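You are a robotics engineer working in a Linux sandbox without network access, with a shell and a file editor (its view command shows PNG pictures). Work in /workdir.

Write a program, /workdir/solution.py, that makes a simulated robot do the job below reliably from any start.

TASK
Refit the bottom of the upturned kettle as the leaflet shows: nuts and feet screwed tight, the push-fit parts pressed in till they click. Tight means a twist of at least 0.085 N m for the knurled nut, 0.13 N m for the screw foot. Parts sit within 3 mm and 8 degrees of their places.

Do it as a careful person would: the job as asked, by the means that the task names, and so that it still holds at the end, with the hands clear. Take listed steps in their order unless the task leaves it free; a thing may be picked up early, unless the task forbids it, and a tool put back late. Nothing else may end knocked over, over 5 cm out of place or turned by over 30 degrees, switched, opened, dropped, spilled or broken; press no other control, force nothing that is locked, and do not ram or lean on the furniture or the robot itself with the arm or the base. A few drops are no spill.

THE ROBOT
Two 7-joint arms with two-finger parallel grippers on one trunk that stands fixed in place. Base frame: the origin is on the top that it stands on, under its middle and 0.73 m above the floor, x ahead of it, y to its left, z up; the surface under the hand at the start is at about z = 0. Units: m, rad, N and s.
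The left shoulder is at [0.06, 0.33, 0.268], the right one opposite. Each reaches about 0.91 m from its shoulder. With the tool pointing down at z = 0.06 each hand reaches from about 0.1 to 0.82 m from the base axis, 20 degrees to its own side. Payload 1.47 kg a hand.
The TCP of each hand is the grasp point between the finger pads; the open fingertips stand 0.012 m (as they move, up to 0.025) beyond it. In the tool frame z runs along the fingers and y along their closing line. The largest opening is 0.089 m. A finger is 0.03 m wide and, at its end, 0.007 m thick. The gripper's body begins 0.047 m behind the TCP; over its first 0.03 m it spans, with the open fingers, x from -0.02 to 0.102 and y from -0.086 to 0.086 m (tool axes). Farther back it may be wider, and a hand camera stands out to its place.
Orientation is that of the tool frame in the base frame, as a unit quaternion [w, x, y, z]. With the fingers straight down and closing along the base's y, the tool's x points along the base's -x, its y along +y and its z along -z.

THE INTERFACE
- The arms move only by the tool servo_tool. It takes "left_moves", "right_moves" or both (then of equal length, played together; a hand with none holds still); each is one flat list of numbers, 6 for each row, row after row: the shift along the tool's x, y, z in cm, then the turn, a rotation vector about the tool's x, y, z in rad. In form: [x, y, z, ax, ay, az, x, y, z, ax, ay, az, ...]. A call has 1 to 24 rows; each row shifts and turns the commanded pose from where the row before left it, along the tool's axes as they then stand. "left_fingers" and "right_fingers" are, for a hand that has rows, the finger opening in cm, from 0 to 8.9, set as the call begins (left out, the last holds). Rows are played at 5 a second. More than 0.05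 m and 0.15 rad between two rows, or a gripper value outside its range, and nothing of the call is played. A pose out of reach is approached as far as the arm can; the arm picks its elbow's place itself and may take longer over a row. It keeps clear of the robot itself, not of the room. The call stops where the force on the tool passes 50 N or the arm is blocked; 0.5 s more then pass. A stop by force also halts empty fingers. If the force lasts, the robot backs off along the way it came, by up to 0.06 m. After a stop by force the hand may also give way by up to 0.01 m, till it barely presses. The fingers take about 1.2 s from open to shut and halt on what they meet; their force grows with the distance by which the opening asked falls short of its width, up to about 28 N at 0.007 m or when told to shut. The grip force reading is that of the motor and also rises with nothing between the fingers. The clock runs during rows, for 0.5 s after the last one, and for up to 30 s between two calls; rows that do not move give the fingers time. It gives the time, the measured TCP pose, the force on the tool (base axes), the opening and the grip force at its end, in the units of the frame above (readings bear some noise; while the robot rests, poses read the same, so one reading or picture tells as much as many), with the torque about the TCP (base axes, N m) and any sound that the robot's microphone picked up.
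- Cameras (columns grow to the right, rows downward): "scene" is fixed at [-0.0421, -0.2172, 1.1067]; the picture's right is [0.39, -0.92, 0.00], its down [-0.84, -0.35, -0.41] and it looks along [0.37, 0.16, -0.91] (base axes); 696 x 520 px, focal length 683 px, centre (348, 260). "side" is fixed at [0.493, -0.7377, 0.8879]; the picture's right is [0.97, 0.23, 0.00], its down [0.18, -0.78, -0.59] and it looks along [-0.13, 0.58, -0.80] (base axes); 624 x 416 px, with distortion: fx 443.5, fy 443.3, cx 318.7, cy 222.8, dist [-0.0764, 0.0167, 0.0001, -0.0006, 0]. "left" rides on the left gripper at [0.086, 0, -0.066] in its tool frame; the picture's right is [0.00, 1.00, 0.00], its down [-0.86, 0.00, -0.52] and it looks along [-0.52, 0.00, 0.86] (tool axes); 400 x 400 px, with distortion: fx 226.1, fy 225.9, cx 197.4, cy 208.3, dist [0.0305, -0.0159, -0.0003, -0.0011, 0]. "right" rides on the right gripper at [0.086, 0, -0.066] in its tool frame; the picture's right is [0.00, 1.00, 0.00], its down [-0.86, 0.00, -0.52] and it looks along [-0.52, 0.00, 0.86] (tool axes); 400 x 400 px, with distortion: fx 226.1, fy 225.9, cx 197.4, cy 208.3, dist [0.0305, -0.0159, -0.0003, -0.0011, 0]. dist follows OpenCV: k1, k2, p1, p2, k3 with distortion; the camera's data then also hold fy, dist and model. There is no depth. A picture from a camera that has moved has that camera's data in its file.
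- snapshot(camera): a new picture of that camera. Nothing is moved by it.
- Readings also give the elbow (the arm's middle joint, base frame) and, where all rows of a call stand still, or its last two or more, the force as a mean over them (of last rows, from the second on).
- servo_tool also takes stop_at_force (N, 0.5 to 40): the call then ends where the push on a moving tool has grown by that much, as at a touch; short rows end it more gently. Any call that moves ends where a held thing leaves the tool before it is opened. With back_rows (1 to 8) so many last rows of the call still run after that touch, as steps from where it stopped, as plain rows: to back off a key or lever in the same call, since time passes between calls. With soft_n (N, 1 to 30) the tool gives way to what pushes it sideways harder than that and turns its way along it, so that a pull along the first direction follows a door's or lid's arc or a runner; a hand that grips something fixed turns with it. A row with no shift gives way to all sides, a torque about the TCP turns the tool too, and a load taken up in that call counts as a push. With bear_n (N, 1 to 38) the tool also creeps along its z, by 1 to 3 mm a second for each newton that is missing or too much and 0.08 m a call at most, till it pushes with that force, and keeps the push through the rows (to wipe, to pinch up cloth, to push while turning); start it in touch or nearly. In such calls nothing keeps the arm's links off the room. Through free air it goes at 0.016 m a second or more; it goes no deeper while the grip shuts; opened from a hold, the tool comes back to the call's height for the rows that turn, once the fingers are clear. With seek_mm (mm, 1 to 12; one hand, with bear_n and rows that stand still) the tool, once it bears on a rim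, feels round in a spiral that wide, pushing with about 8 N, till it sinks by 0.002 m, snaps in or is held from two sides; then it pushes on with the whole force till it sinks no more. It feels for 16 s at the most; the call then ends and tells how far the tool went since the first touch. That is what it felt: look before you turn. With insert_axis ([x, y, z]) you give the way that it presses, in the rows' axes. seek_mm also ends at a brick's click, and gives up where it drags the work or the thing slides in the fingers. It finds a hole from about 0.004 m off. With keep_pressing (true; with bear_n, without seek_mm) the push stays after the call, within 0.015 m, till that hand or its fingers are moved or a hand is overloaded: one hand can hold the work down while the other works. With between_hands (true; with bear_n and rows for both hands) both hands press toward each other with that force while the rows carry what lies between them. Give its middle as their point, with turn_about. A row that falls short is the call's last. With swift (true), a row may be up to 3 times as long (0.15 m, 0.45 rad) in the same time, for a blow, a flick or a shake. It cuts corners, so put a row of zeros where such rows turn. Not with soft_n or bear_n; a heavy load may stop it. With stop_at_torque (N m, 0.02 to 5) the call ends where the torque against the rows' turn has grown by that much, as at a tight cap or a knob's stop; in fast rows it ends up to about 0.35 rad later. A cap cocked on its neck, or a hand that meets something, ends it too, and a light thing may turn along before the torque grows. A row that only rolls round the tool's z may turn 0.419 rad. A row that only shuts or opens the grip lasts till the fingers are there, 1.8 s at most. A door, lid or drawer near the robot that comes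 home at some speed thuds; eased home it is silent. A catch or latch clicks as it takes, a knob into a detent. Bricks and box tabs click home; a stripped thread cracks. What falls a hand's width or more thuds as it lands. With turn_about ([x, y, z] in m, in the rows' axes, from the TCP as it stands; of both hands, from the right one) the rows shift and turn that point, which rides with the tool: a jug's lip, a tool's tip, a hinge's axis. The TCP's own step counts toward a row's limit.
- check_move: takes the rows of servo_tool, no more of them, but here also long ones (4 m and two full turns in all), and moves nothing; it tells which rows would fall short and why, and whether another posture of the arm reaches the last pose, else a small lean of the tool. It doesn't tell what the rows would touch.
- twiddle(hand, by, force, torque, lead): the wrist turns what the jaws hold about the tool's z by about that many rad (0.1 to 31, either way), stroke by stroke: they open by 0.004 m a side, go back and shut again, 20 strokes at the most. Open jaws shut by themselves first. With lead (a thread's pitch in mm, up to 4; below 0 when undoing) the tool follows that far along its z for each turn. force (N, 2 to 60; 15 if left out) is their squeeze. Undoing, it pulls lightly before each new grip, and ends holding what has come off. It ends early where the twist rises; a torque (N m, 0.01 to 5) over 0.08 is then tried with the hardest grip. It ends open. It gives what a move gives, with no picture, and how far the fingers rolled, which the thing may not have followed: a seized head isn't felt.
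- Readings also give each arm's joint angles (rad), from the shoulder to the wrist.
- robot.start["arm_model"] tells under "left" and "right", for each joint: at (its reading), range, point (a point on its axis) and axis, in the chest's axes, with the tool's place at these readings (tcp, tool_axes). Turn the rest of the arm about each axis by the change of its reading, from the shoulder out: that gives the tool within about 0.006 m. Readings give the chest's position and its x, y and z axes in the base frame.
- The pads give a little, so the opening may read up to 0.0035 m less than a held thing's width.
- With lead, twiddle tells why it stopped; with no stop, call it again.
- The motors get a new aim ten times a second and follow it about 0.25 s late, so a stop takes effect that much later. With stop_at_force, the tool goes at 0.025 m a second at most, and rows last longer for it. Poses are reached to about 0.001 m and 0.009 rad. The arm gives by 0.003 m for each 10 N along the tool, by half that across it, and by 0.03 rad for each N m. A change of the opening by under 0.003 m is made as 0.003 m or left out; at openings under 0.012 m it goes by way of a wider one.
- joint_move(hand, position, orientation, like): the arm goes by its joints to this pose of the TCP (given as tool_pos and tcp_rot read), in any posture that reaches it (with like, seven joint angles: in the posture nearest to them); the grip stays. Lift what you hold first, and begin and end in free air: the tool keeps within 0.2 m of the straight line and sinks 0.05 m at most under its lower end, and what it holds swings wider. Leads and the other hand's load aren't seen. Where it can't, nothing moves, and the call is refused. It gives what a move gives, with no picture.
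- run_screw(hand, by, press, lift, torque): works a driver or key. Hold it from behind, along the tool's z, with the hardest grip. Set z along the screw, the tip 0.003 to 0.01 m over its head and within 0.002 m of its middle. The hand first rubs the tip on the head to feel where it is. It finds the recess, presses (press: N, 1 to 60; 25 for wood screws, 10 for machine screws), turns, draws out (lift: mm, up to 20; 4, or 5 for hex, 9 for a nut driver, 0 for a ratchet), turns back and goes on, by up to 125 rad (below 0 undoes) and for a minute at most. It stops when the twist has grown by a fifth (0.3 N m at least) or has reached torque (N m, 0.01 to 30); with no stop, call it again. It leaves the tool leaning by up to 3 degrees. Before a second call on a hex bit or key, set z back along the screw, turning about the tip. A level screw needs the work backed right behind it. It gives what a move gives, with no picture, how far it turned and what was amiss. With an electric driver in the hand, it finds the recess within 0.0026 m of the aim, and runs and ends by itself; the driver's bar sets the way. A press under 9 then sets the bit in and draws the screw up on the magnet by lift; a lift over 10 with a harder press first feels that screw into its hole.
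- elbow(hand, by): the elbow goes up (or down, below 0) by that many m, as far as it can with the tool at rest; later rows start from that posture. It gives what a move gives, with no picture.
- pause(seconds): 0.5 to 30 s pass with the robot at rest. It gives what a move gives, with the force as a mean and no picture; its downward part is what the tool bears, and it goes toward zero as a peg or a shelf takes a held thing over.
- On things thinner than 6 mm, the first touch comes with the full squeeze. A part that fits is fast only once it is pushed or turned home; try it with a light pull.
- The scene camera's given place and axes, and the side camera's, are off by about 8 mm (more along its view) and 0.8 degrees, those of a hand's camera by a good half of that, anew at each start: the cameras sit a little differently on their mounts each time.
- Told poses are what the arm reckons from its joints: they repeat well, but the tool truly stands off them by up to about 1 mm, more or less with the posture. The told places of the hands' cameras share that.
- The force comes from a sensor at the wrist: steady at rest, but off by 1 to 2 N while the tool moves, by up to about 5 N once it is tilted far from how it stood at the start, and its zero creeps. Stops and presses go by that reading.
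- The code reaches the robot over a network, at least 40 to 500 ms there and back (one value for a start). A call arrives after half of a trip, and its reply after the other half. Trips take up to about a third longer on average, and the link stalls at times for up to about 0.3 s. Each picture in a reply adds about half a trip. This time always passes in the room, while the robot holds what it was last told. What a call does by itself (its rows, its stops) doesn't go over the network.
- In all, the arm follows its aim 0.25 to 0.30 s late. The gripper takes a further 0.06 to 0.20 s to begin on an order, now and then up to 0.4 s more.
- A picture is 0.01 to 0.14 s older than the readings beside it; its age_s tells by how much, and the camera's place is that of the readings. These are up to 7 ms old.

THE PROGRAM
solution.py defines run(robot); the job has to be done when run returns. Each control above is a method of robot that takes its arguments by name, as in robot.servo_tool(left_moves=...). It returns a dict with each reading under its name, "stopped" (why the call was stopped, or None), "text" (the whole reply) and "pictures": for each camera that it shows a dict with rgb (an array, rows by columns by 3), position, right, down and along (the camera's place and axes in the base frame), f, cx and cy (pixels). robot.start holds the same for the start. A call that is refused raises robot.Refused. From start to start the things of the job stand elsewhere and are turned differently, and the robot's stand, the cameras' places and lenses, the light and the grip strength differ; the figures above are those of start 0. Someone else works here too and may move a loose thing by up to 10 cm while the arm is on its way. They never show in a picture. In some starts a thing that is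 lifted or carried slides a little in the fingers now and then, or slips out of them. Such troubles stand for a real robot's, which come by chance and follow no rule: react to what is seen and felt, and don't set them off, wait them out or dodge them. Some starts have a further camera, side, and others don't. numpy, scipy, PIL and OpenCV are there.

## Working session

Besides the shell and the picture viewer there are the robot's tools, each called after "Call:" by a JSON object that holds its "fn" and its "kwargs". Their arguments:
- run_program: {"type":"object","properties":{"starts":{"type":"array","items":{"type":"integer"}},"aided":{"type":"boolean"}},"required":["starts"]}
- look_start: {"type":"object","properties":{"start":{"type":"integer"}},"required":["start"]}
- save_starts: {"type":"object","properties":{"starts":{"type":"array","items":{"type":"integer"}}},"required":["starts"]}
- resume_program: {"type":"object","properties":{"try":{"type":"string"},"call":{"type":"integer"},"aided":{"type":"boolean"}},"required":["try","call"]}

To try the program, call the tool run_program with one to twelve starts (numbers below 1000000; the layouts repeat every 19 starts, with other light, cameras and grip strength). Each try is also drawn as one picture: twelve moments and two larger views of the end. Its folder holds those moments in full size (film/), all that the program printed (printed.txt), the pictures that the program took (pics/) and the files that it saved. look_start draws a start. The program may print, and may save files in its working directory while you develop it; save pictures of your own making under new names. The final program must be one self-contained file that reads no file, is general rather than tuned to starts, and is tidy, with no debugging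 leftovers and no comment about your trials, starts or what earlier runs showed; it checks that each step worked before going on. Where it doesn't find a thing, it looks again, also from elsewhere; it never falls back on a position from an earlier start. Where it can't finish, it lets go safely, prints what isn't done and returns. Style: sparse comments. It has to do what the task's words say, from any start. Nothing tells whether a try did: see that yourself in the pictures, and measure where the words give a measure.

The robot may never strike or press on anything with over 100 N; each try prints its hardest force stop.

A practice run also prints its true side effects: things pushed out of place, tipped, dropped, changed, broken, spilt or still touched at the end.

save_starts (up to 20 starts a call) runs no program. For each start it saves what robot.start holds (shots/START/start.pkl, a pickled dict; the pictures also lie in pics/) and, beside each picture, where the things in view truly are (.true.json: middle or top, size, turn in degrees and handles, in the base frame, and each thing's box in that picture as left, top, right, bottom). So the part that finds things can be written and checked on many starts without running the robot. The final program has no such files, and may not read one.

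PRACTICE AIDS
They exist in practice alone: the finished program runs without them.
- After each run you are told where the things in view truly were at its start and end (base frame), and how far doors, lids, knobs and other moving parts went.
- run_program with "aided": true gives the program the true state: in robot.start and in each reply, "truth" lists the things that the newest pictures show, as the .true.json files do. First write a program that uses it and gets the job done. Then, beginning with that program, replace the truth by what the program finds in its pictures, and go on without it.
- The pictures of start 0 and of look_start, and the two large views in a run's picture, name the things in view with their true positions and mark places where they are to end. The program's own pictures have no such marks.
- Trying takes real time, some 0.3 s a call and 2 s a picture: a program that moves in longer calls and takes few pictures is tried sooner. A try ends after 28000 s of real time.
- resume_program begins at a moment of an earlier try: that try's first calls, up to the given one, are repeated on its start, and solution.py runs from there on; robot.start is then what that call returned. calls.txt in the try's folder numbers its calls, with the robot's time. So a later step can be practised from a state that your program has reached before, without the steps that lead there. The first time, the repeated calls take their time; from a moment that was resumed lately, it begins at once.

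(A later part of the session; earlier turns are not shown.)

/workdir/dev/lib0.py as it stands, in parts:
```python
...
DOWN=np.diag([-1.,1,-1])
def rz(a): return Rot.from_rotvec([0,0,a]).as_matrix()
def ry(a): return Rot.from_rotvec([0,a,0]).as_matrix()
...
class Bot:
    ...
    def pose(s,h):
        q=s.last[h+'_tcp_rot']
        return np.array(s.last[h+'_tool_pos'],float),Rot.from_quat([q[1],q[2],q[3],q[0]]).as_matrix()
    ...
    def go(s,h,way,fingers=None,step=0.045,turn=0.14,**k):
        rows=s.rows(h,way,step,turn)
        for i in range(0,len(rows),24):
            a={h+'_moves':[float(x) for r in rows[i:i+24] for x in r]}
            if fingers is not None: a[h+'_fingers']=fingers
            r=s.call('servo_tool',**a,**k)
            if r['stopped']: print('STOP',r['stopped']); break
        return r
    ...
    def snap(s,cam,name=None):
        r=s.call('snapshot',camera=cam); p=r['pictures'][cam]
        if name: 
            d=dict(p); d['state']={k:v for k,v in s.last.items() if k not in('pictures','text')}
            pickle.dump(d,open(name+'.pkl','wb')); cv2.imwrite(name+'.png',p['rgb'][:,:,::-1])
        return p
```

View /tmp/a.png

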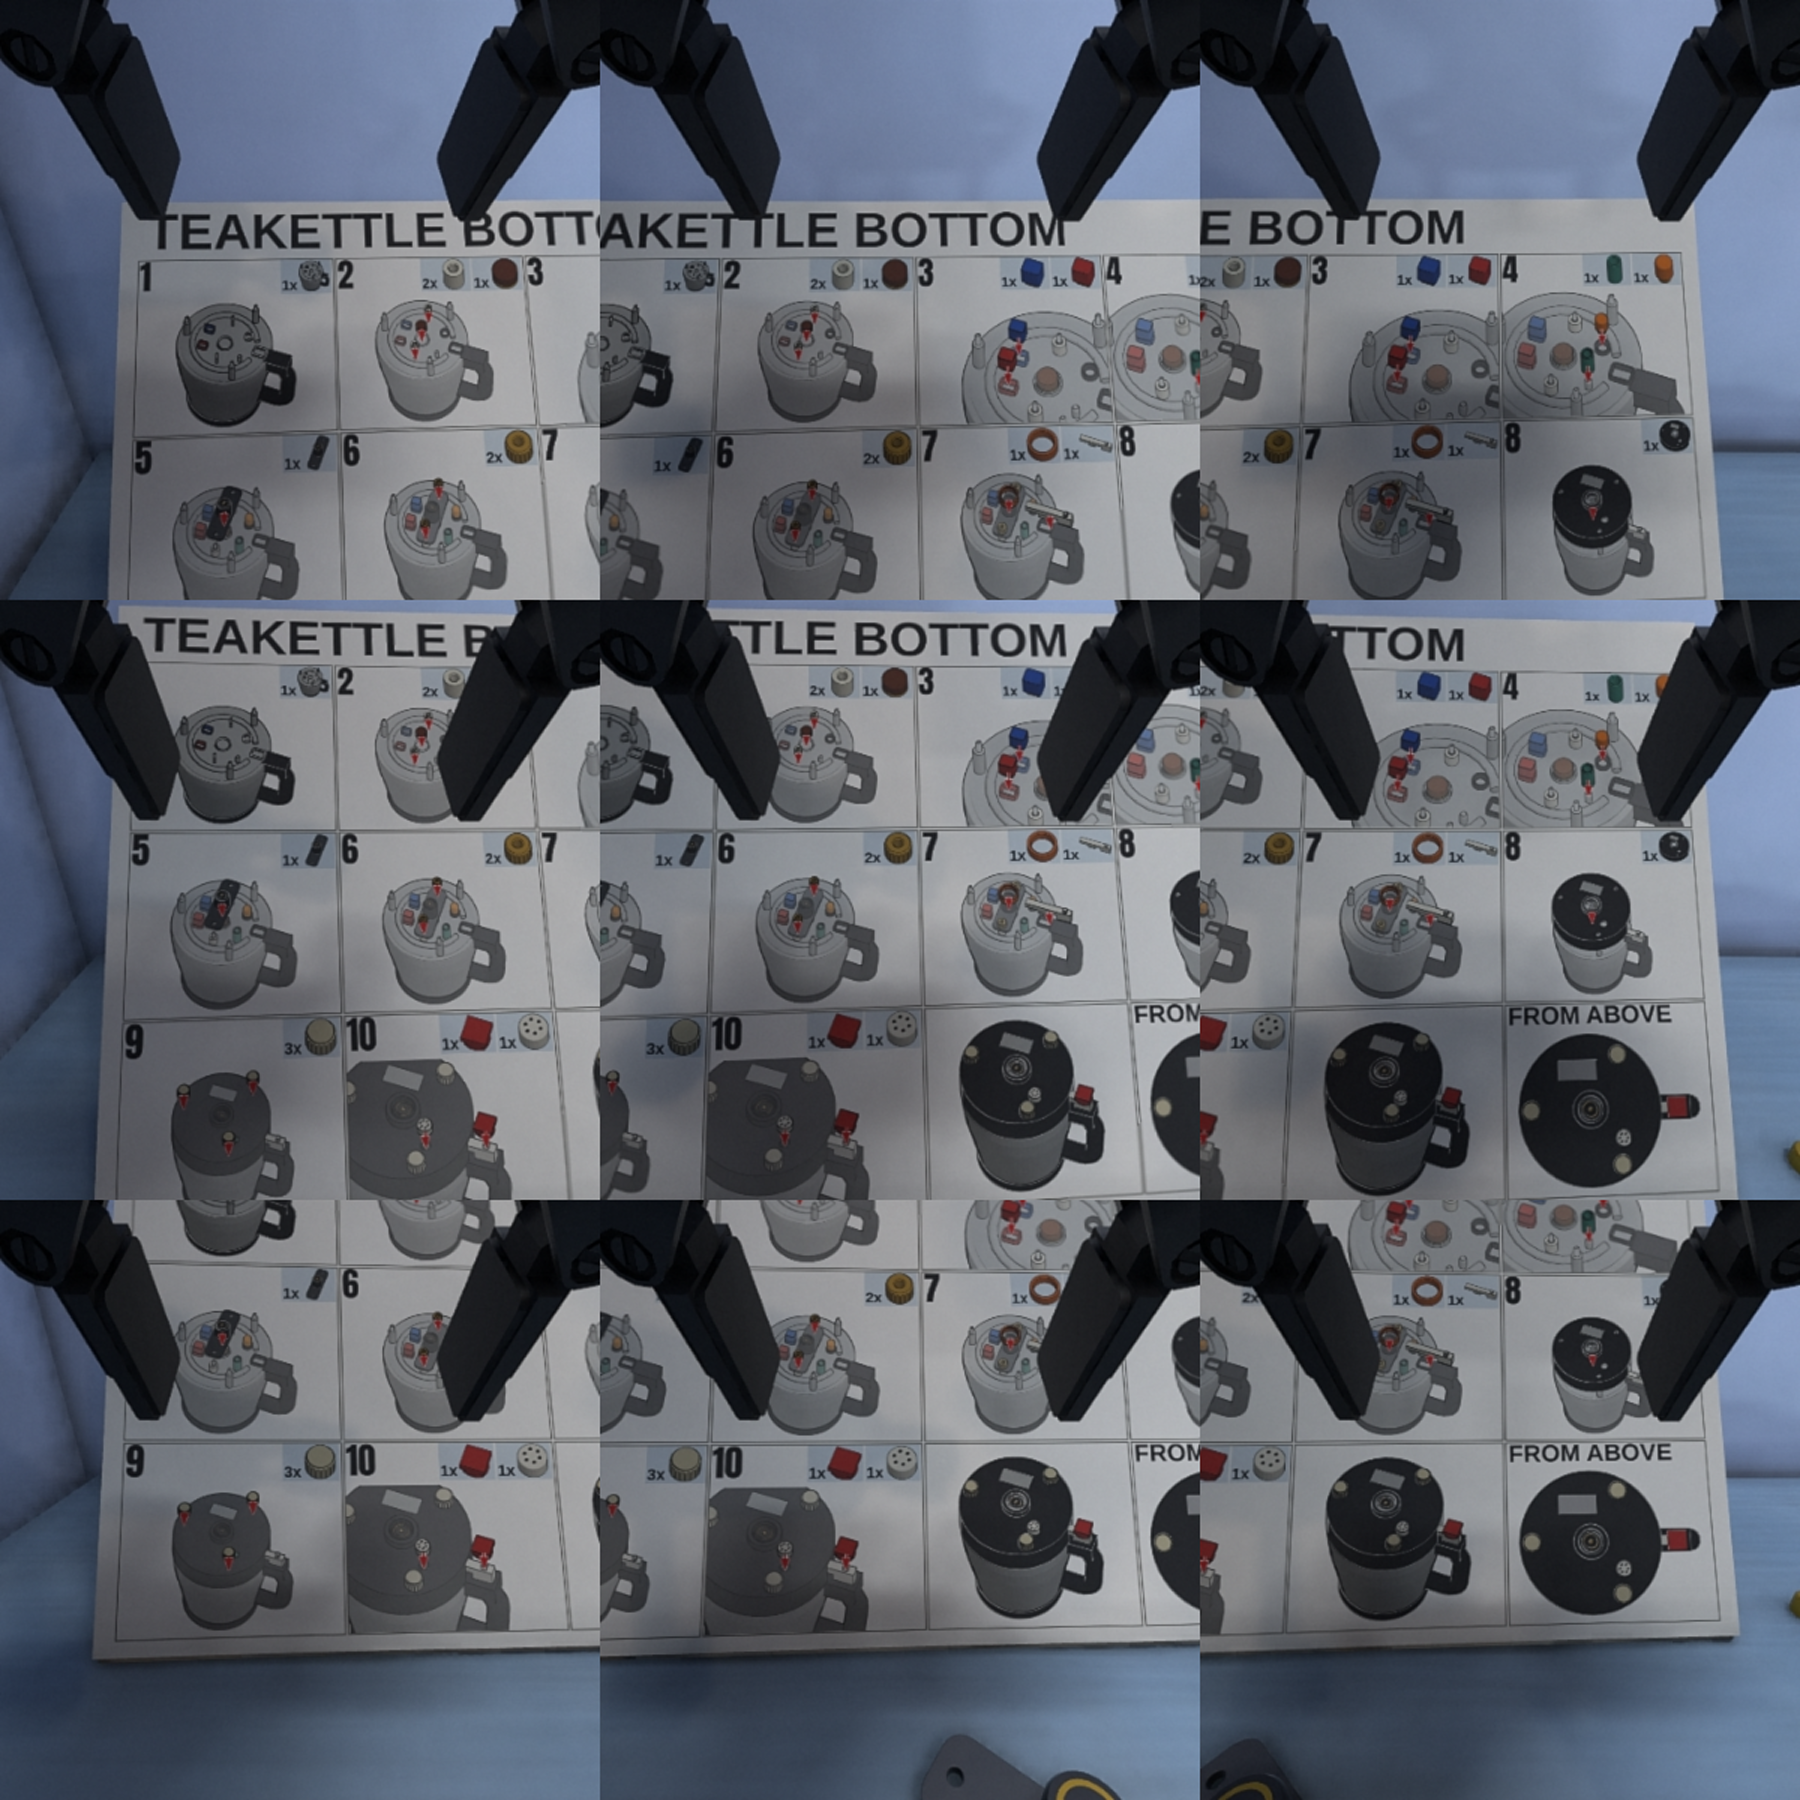

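View /tmp/b.png

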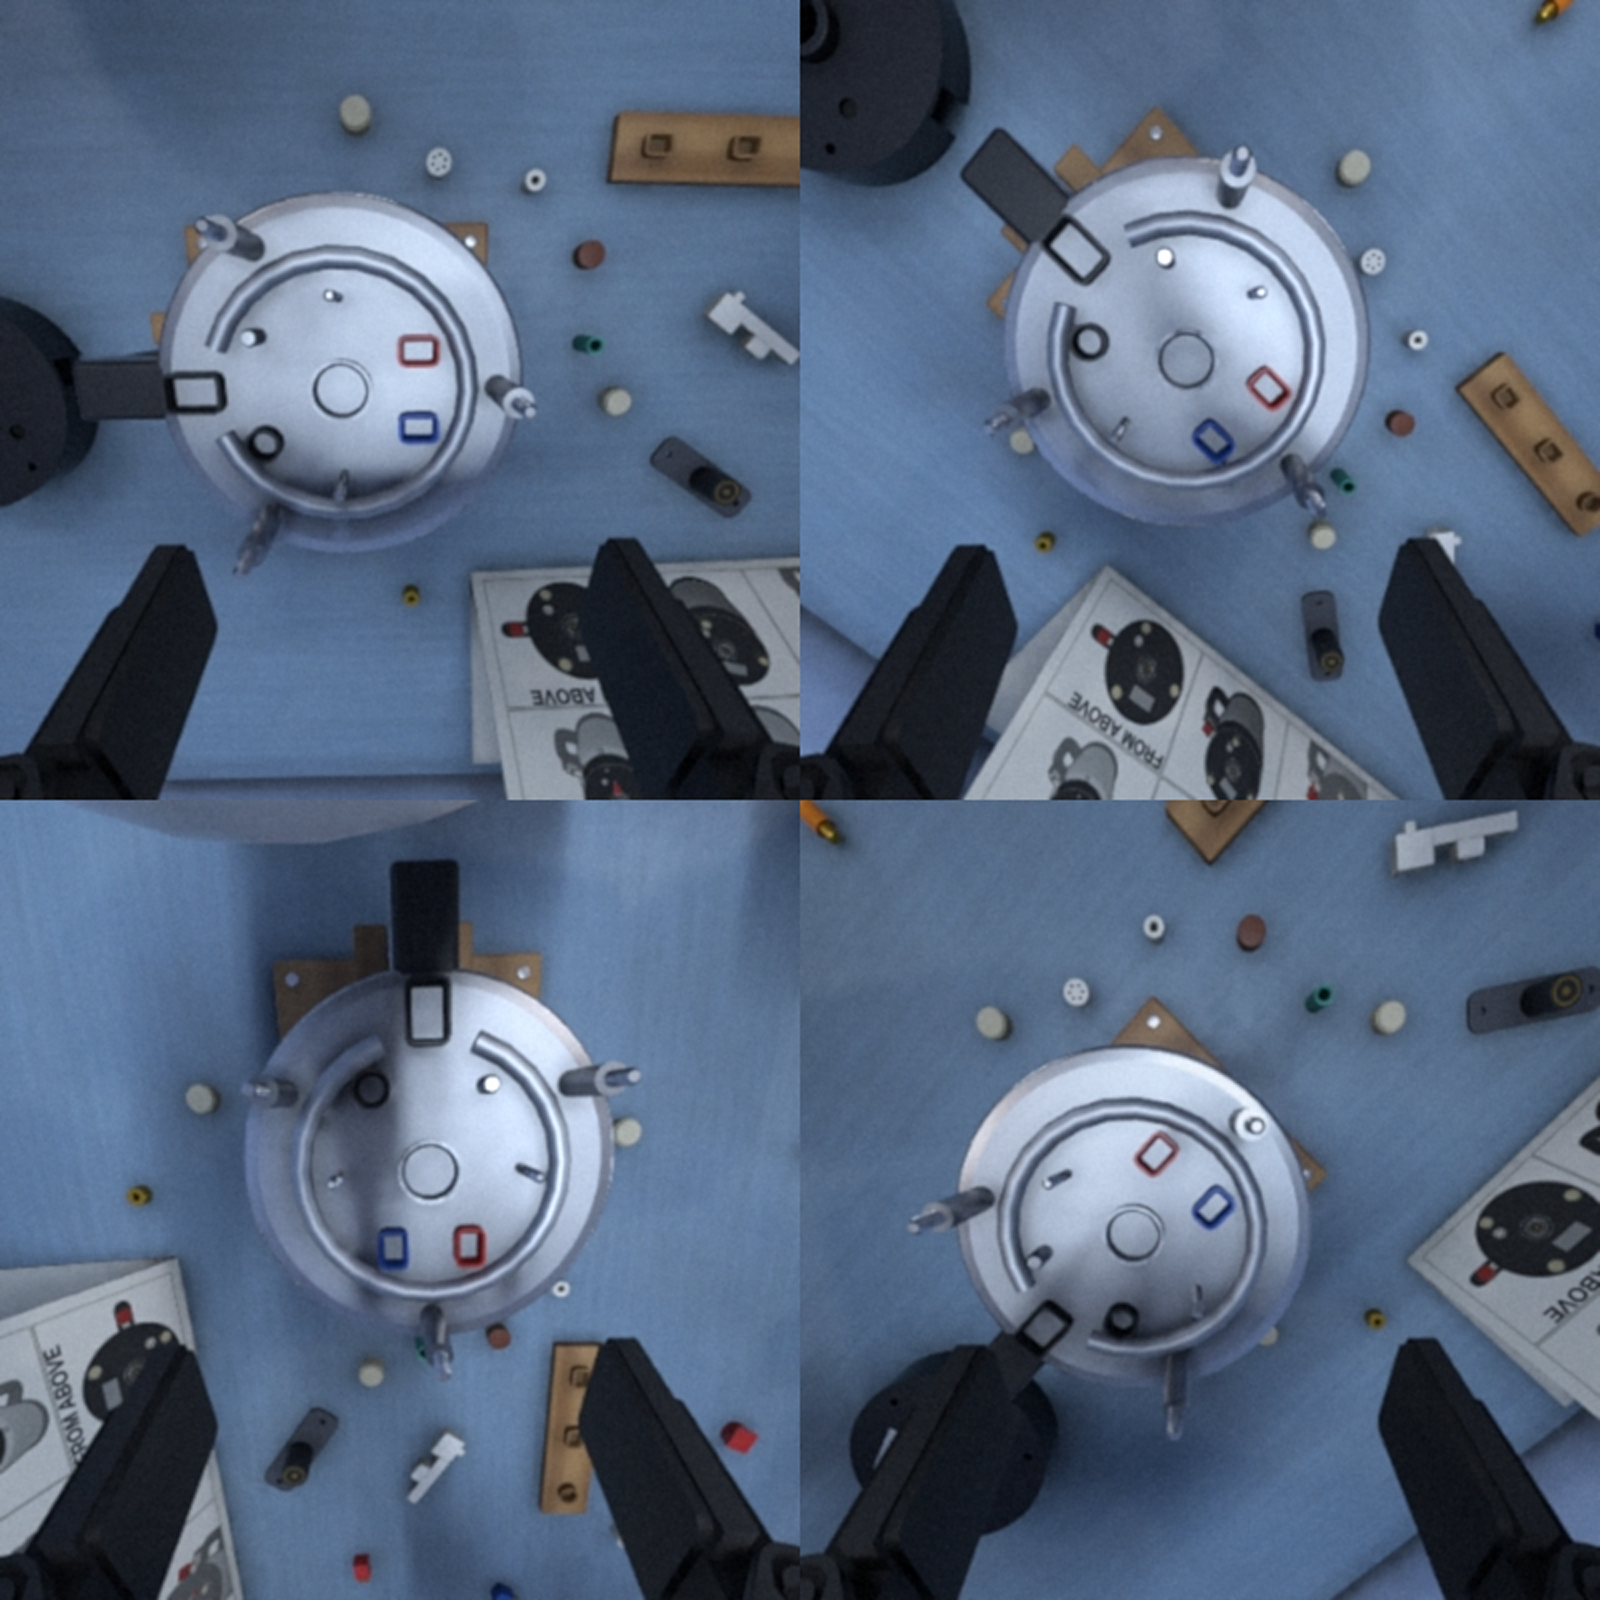

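```bash
cd /workdir/runs/002_start0 && python3 -c "
import cv2,numpy as np
def c(i,x,y,w=130): 
    im=cv2.imread(f'leaf{i}.png')[::-1,::-1][y:y+w,x:x+w].astype(float)
    im=np.clip((im-im.min())*255/(im.max()-im.min()),0,255).astype(np.uint8)
    return cv2.resize(im,(650,650),interpolation=cv2.INTER_LANCZOS4)
cv2.imwrite('/tmp/a.png',np.vstack([np.hstack([c(4,215,150),c(7,72,158)]),np.hstack([c(7,215,158),c(2,200,160)])]))
"
cd /workdir; cat dev/lib0.py > solution.py; cat >> solution.py <<'E'
def run(robot):
    b=Bot(robot)
    T={}
    for t in robot.start['truth']: T.setdefault(t['name'],[]).append(t)
    def st(h): print(h,b.last[h+'_tool_pos'],b.last[h+'_joint angles'],b.last[h+'_elbow'])
    def views(h,name,c,yaws,tilt=0.0,z=0.045,off=0.035):
        for j,yaw in enumerate(yaws):
            R=rz(yaw)@ry(tilt)@DOWN
            p=np.array([c[0],c[1],z])-R[:,0]*off*np.array([1,1,0])
            p0,R0=b.pose(h)
            way=[]
            if j==0: way=[([p0[0],p0[1],max(p0[2],0.12)],R0),([p[0],p[1],max(p0[2],0.12)],R)]
            b.go(h,way+[(p,R)]); st(h)
            b.snap(h,f'{name}{j}')
    b.go('right',[([0.3,-0.35,0.35],DOWN)])
    b.go('left',[([0.33,0.2,0.2],rz(0.9)@DOWN)]); st('left')
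    views('left','arm',T['switch arm'][0]['centre'],[0.9,1.6,2.4,3.2,4.0],z=0.04,off=0.02)
    views('left','red',T['red link'][0]['centre'],[3.2,2.4,1.6,0.8],z=0.03)
    views('left','blue',T['blue link'][0]['centre'],[0.8,1.6,2.4,3.2],z=0.03)
    views('left','hold',[0.27,0.11],[3.2,2.4,1.6,0.8],z=0.04,off=0.02)
    views('left','pad',T['switch paddle'][0]['centre'],[0.8,1.6,2.4,3.2],z=0.03)
    p,R=b.pose('left'); b.go('left',[(p+[0,0,0.1],R),([0.25,0.25,0.3],R)])
    for j,yaw in enumerate([0.3,1.0,1.7,2.4,3.1,3.8,4.5,5.2]):
        R=rz(yaw)@DOWN
        p=np.array([0.42,-0.095,0.235])-R[:,0]*0.03
        if j==0: b.go('right',[(p+[0,0,0.05],R)])
        b.go('right',[(p,R)]); st('right')
        b.snap('right',f'ket{j}')
E
```

```text
(no output)
```

View /tmp/a.png

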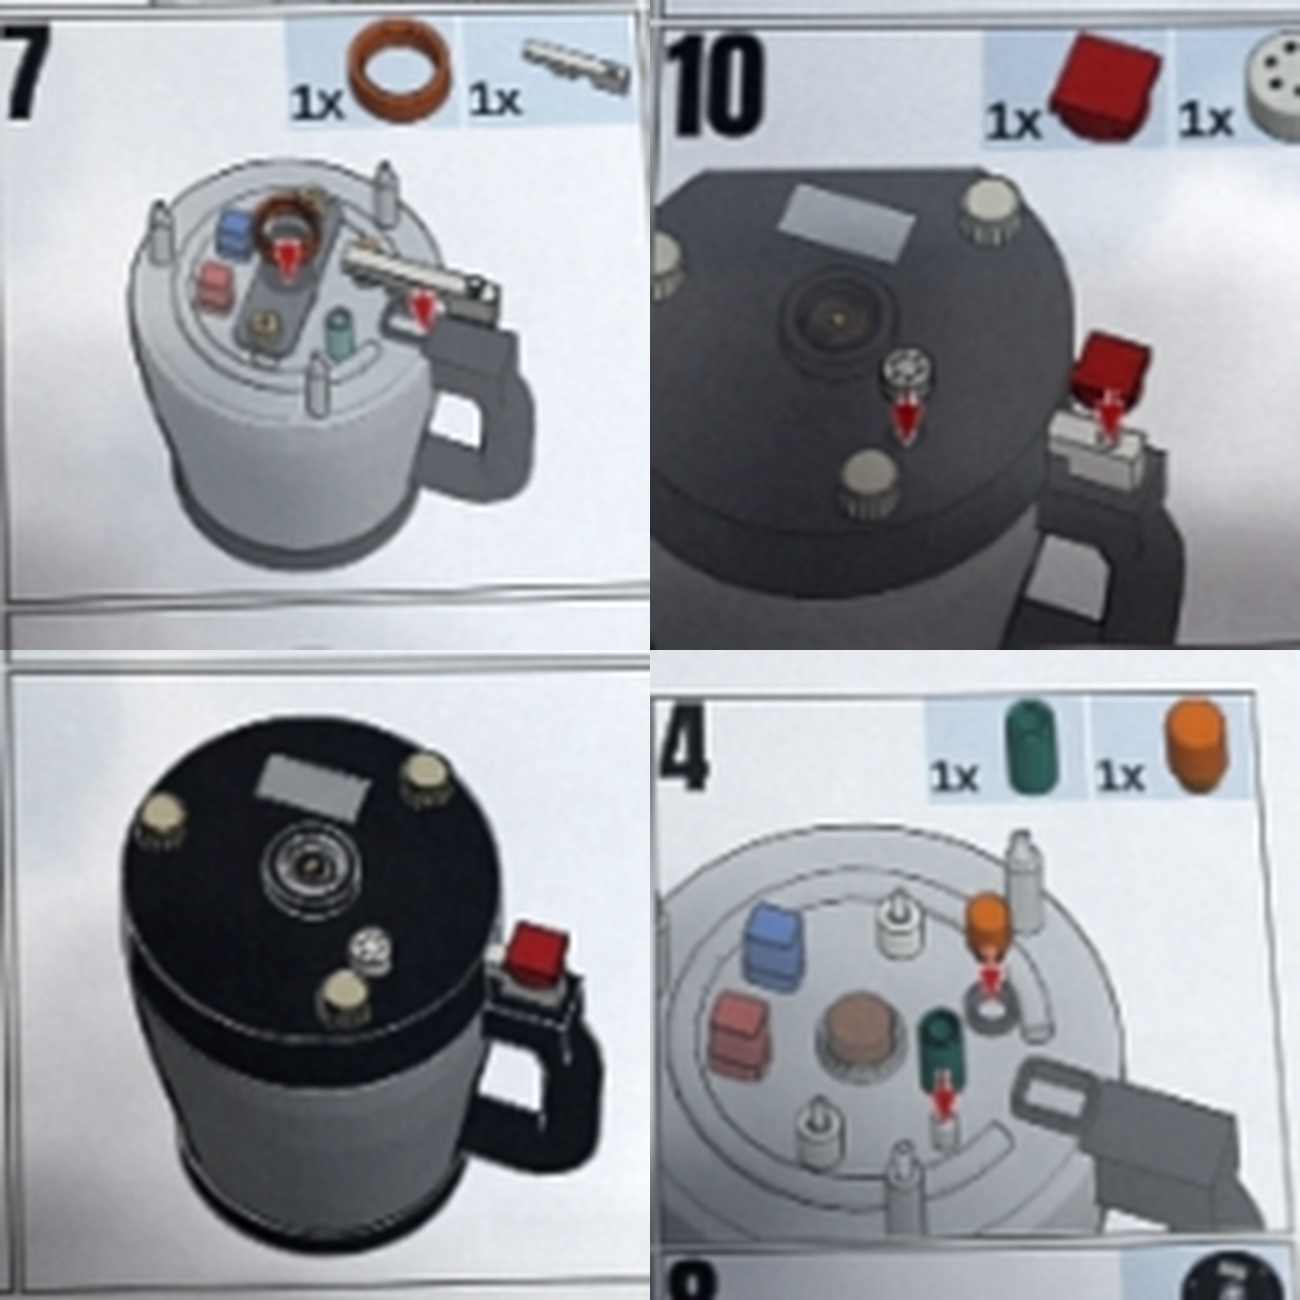

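```bash
cd /workdir; sed -i 's/enumerate(\[0.3,1.0,1.7,2.4,3.1,3.8,4.5,5.2\])/enumerate([0,-0.75,-1.5,-2.25,-3.0,-3.75,-4.5,-5.2])/' solution.py
```

```text
(no output)
```

Call:
{"fn": "run_program", "kwargs": {"starts": [0], "aided": true}}

```text
start 0: the program ran to its end; ended at 69 s after 62 calls; force stops 0; side effects: none; picture: runs/003_start0/film.png
truly, at the start (base frame, m): thermal cut-out middle [0.341, 0.034, 0.007], turned 96.0 degrees; kettle control middle [0.505, 0.136, 0.015], turned -36.0 degrees; ceramic spacer middle [0.23, 0.23, 0.007], turned 144.0 degrees; ceramic spacer middle [0.296, -0.007, 0.007], turned 106.0 degrees; steam pipe middle [0.4, 0.036, 0.013], turned -5.0 degrees; coupler seal middle [0.18, -0.408, 0.006], turned -16.0 degrees; bottom cover middle [0.434, -0.388, 0.022], turned 106.0 degrees; knurled nut middle [0.601, -0.087, 0.006], turned -82.0 degrees; knurled nut middle [0.229, 0.173, 0.006], turned 2.0 degrees; red link middle [0.459, 0.261, 0.006], turned 6.0 degrees; blue link middle [0.329, 0.298, 0.006], turned 57.0 degrees; pilot light middle [0.111, -0.103, 0.006], turned 177.0 degrees; switch arm middle [0.394, 0.155, 0.005], turned -126.0 degrees; switch paddle middle [0.14, 0.134, 0.006], turned 155.0 degrees; screw foot middle [0.442, 0.061, 0.007], turned 136.0 degrees; screw foot middle [0.546, -0.153, 0.007], turned -35.0 degrees
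truly, at the end (base frame, m): thermal cut-out middle [0.341, 0.034, 0.007], turned 96.0 degrees; kettle control middle [0.505, 0.136, 0.015], turned -36.0 degrees; ceramic spacer middle [0.23, 0.23, 0.007], turned 144.0 degrees; ceramic spacer middle [0.296, -0.007, 0.007], turned 106.0 degrees; steam pipe middle [0.4, 0.036, 0.013], turned -5.0 degrees; coupler seal middle [0.18, -0.408, 0.006], turned -16.0 degrees; bottom cover middle [0.434, -0.388, 0.022], turned 106.0 degrees; knurled nut middle [0.601, -0.087, 0.006], turned -82.0 degrees; knurled nut middle [0.229, 0.173, 0.006], turned 2.0 degrees; red link middle [0.459, 0.261, 0.006], turned 6.0 degrees; blue link middle [0.329, 0.298, 0.006], turned 57.0 degrees; pilot light middle [0.111, -0.103, 0.006], turned 177.0 degrees; switch arm middle [0.394, 0.155, 0.005], turned -126.0 degrees; switch paddle middle [0.14, 0.134, 0.006], turned 155.0 degrees; screw foot middle [0.442, 0.061, 0.007], turned 136.0 degrees; screw foot middle [0.546, -0.153, 0.007], turned -35.0 degrees
 0.279, 3.04, 0.195, 0.401, -0.824] [0.024, 0.3092, 0.563]
left [0.2949, 0.2961, 0.03] [-0.199, -0.344, 0.473, 3.056, 0.382, 0.421, -0.044] [0.0111, 0.2961, 0.5603]
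left [0.2487, 0.1085, 0.0404] [-0.077, -0.309, 1.075, 2.855, 0.579, 0.51, 0.513] [-0.001, 0.2788, 0.5549]
left [0.2554, 0.1237, 0.0397] [0.075, -0.269, 0.85, 2.892, 0.456, 0.469, -0.257] [0.0129, 0.294, 0.5601]
left [0.2695, 0.1302, 0.0391] [0.166, -0.211, 0.67, 2.882, 0.309, 0.445, -0.991] [0.034, 0.3008, 0.563]
left [0.2835, 0.1245, 0.0405] [0.251, -0.152, 0.532, 2.836, 0.182, 0.442, -1.726] [0.054, 0.3039, 0.5651]
STOP stopped in row 4 (left hand): the arm was blocked (forearm on something outside); the commanded pose is now the measured one
left [0.2632, 0.1298, 0.1174] [0.897, -0.476, -0.126, 2.833, -0.087, 0.785, -1.496] [0.01, 0.403, 0.5519]
STOP stopped in row 1 (left hand): the arm was blocked (forearm on something outside); the commanded pose is now the measured one
left [0.2635, 0.1301, 0.1164] [0.997, -0.482, -0.236, 2.833, -0.161, 0.789, -1.445] [0.021, 0.413, 0.551]
STOP stopped in row 1 (left hand): the arm was blocked (forearm on something outside); the commanded pose is now the measured one
left [0.2639, 0.1311, 0.1157] [0.904, -0.473, -0.14, 2.834, -0.096, 0.778, -1.496] [0.012, 0.4031, 0.5531]
STOP stopped in row 1 (left hand): the arm was blocked; the commanded pose is now the measured one
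left [0.2651, 0.1315, 0.1155] [1.0, -0.478, -0.246, 2.831, -0.169, 0.784, -1.442] [0.0219, 0.412, 0.552]
STOP stopped in row 2 (left hand): the arm was blocked (forearm on something outside); the commanded pose is now the measured one
right [0.4492, -0.0959, 0.2336] [1.07, -0.063, -0.517, 2.086, -0.035, 1.108, -2.573] [0.096, -0.319, 0.563]
right [0.4419, -0.1156, 0.2355] [0.998, -0.124, -0.468, 2.142, -0.065, 1.108, -1.827] [0.085, -0.334, 0.565]
right [0.4219, -0.1255, 0.2347] [0.984, -0.202, -0.443, 2.217, -0.093, 1.108, -1.052] [0.0719, -0.353, 0.5649]
right [0.4011, -0.1178, 0.2352] [0.897, -0.244, -0.316, 2.264, -0.082, 1.108, -0.265] [0.0589, -0.3579, 0.564]
right [0.3908, -0.0989, 0.2342] [0.817, -0.225, -0.194, 2.257, -0.049, 1.108, 0.508] [0.0571, -0.348, 0.5651]
right [0.3946, -0.078, 0.235] [0.745, -0.169, -0.096, 2.203, -0.017, 1.11, 1.271] [0.065, -0.3319, 0.5662]
right [0.4141, -0.0655, 0.235] [0.682, -0.096, -0.038, 2.128, -0.007, 1.108, 2.005] [0.0801, -0.316, 0.5651]
right [0.434, -0.068, 0.235] [0.632, -0.049, -0.023, 2.075, 0.003, 1.112, 2.663] [0.092, -0.3079, 0.5629]
```

```bash
cd /workdir/runs/003_start0 && head -16 printed.txt; python3 -c "
import cv2,numpy as np
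def c(n,x=100,y=90,w=200,s=2.25):
    im=cv2.imread(n+'.png')[y:y+w,x:x+w]
    return cv2.resize(im,None,fx=s,fy=s,interpolation=cv2.INTER_CUBIC)
rows=[np.hstack([c(f'{n}{j}') for j in range(4)]) for n in ('arm','red','blue','hold')]
cv2.imwrite('/tmp/a.png',np.vstack(rows))
rows=[np.hstack([c(f'ket{j+k}',0,0,400,1.25) for j in range(4)]) for k in (0,4)]
cv2.imwrite('/tmp/b.png',np.vstack(rows))
"
```

```text
left [0.329, 0.2004, 0.2005] [0.307, -0.574, 0.129, 2.637, 0.079, 1.082, -1.862] [-0.0521, 0.359, 0.5421]
left [0.4083, 0.1696, 0.0401] [0.284, 0.096, 0.143, 2.566, -0.03, 0.478, -1.791] [0.1352, 0.3, 0.5551]
left [0.3929, 0.1756, 0.0401] [0.323, 0.049, 0.112, 2.627, -0.021, 0.461, -1.087] [0.121, 0.3031, 0.5579]
left [0.3795, 0.1685, 0.0402] [0.36, 0.028, 0.106, 2.655, -0.005, 0.459, -0.269] [0.1139, 0.3038, 0.5591]
left [0.374, 0.1531, 0.0399] [0.4, 0.035, 0.113, 2.646, -0.01, 0.461, 0.581] [0.1151, 0.3, 0.5592]
left [0.3806, 0.1398, 0.0407] [0.44, 0.066, 0.094, 2.602, -0.016, 0.475, 1.405] [0.123, 0.295, 0.5569]
left [0.4245, 0.26, 0.0293] [0.349, 0.099, -0.154, 2.611, 0.04, 0.433, 0.215] [0.139, 0.3098, 0.5543]
left [0.4342, 0.2838, 0.0297] [0.229, 0.112, -0.103, 2.588, 0.035, 0.442, -0.648] [0.1439, 0.316, 0.553]
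left [0.4572, 0.2959, 0.0302] [0.113, 0.164, -0.026, 2.515, 0.009, 0.461, -1.463] [0.159, 0.32, 0.549]
left [0.4838, 0.2864, 0.0305] [0.012, 0.234, 0.089, 2.41, -0.052, 0.503, -2.197] [0.178, 0.3239, 0.541]
left [0.3523, 0.3236, 0.0295] [-0.012, -0.119, 0.037, 2.876, 0.021, 0.387, -2.337] [0.0769, 0.3281, 0.565]
left [0.3283, 0.3332, 0.0305] [-0.108, -0.208, 0.115, 2.964, 0.07, 0.38, -1.6] [0.0512, 0.3231, 0.565]
left [0.3033, 0.3211, 0.03] [-0.171, -0.302, 0.279, 3.04, 0.195, 0.401, -0.824] [0.024, 0.3092, 0.563]
left [0.2949, 0.2961, 0.03] [-0.199, -0.344, 0.473, 3.056, 0.382, 0.421, -0.044] [0.0111, 0.2961, 0.5603]
left [0.2487, 0.1085, 0.0404] [-0.077, -0.309, 1.075, 2.855, 0.579, 0.51, 0.513] [-0.001, 0.2788, 0.5549]
left [0.2554, 0.1237, 0.0397] [0.075, -0.269, 0.85, 2.892, 0.456, 0.469, -0.257] [0.0129, 0.294, 0.5601]
```

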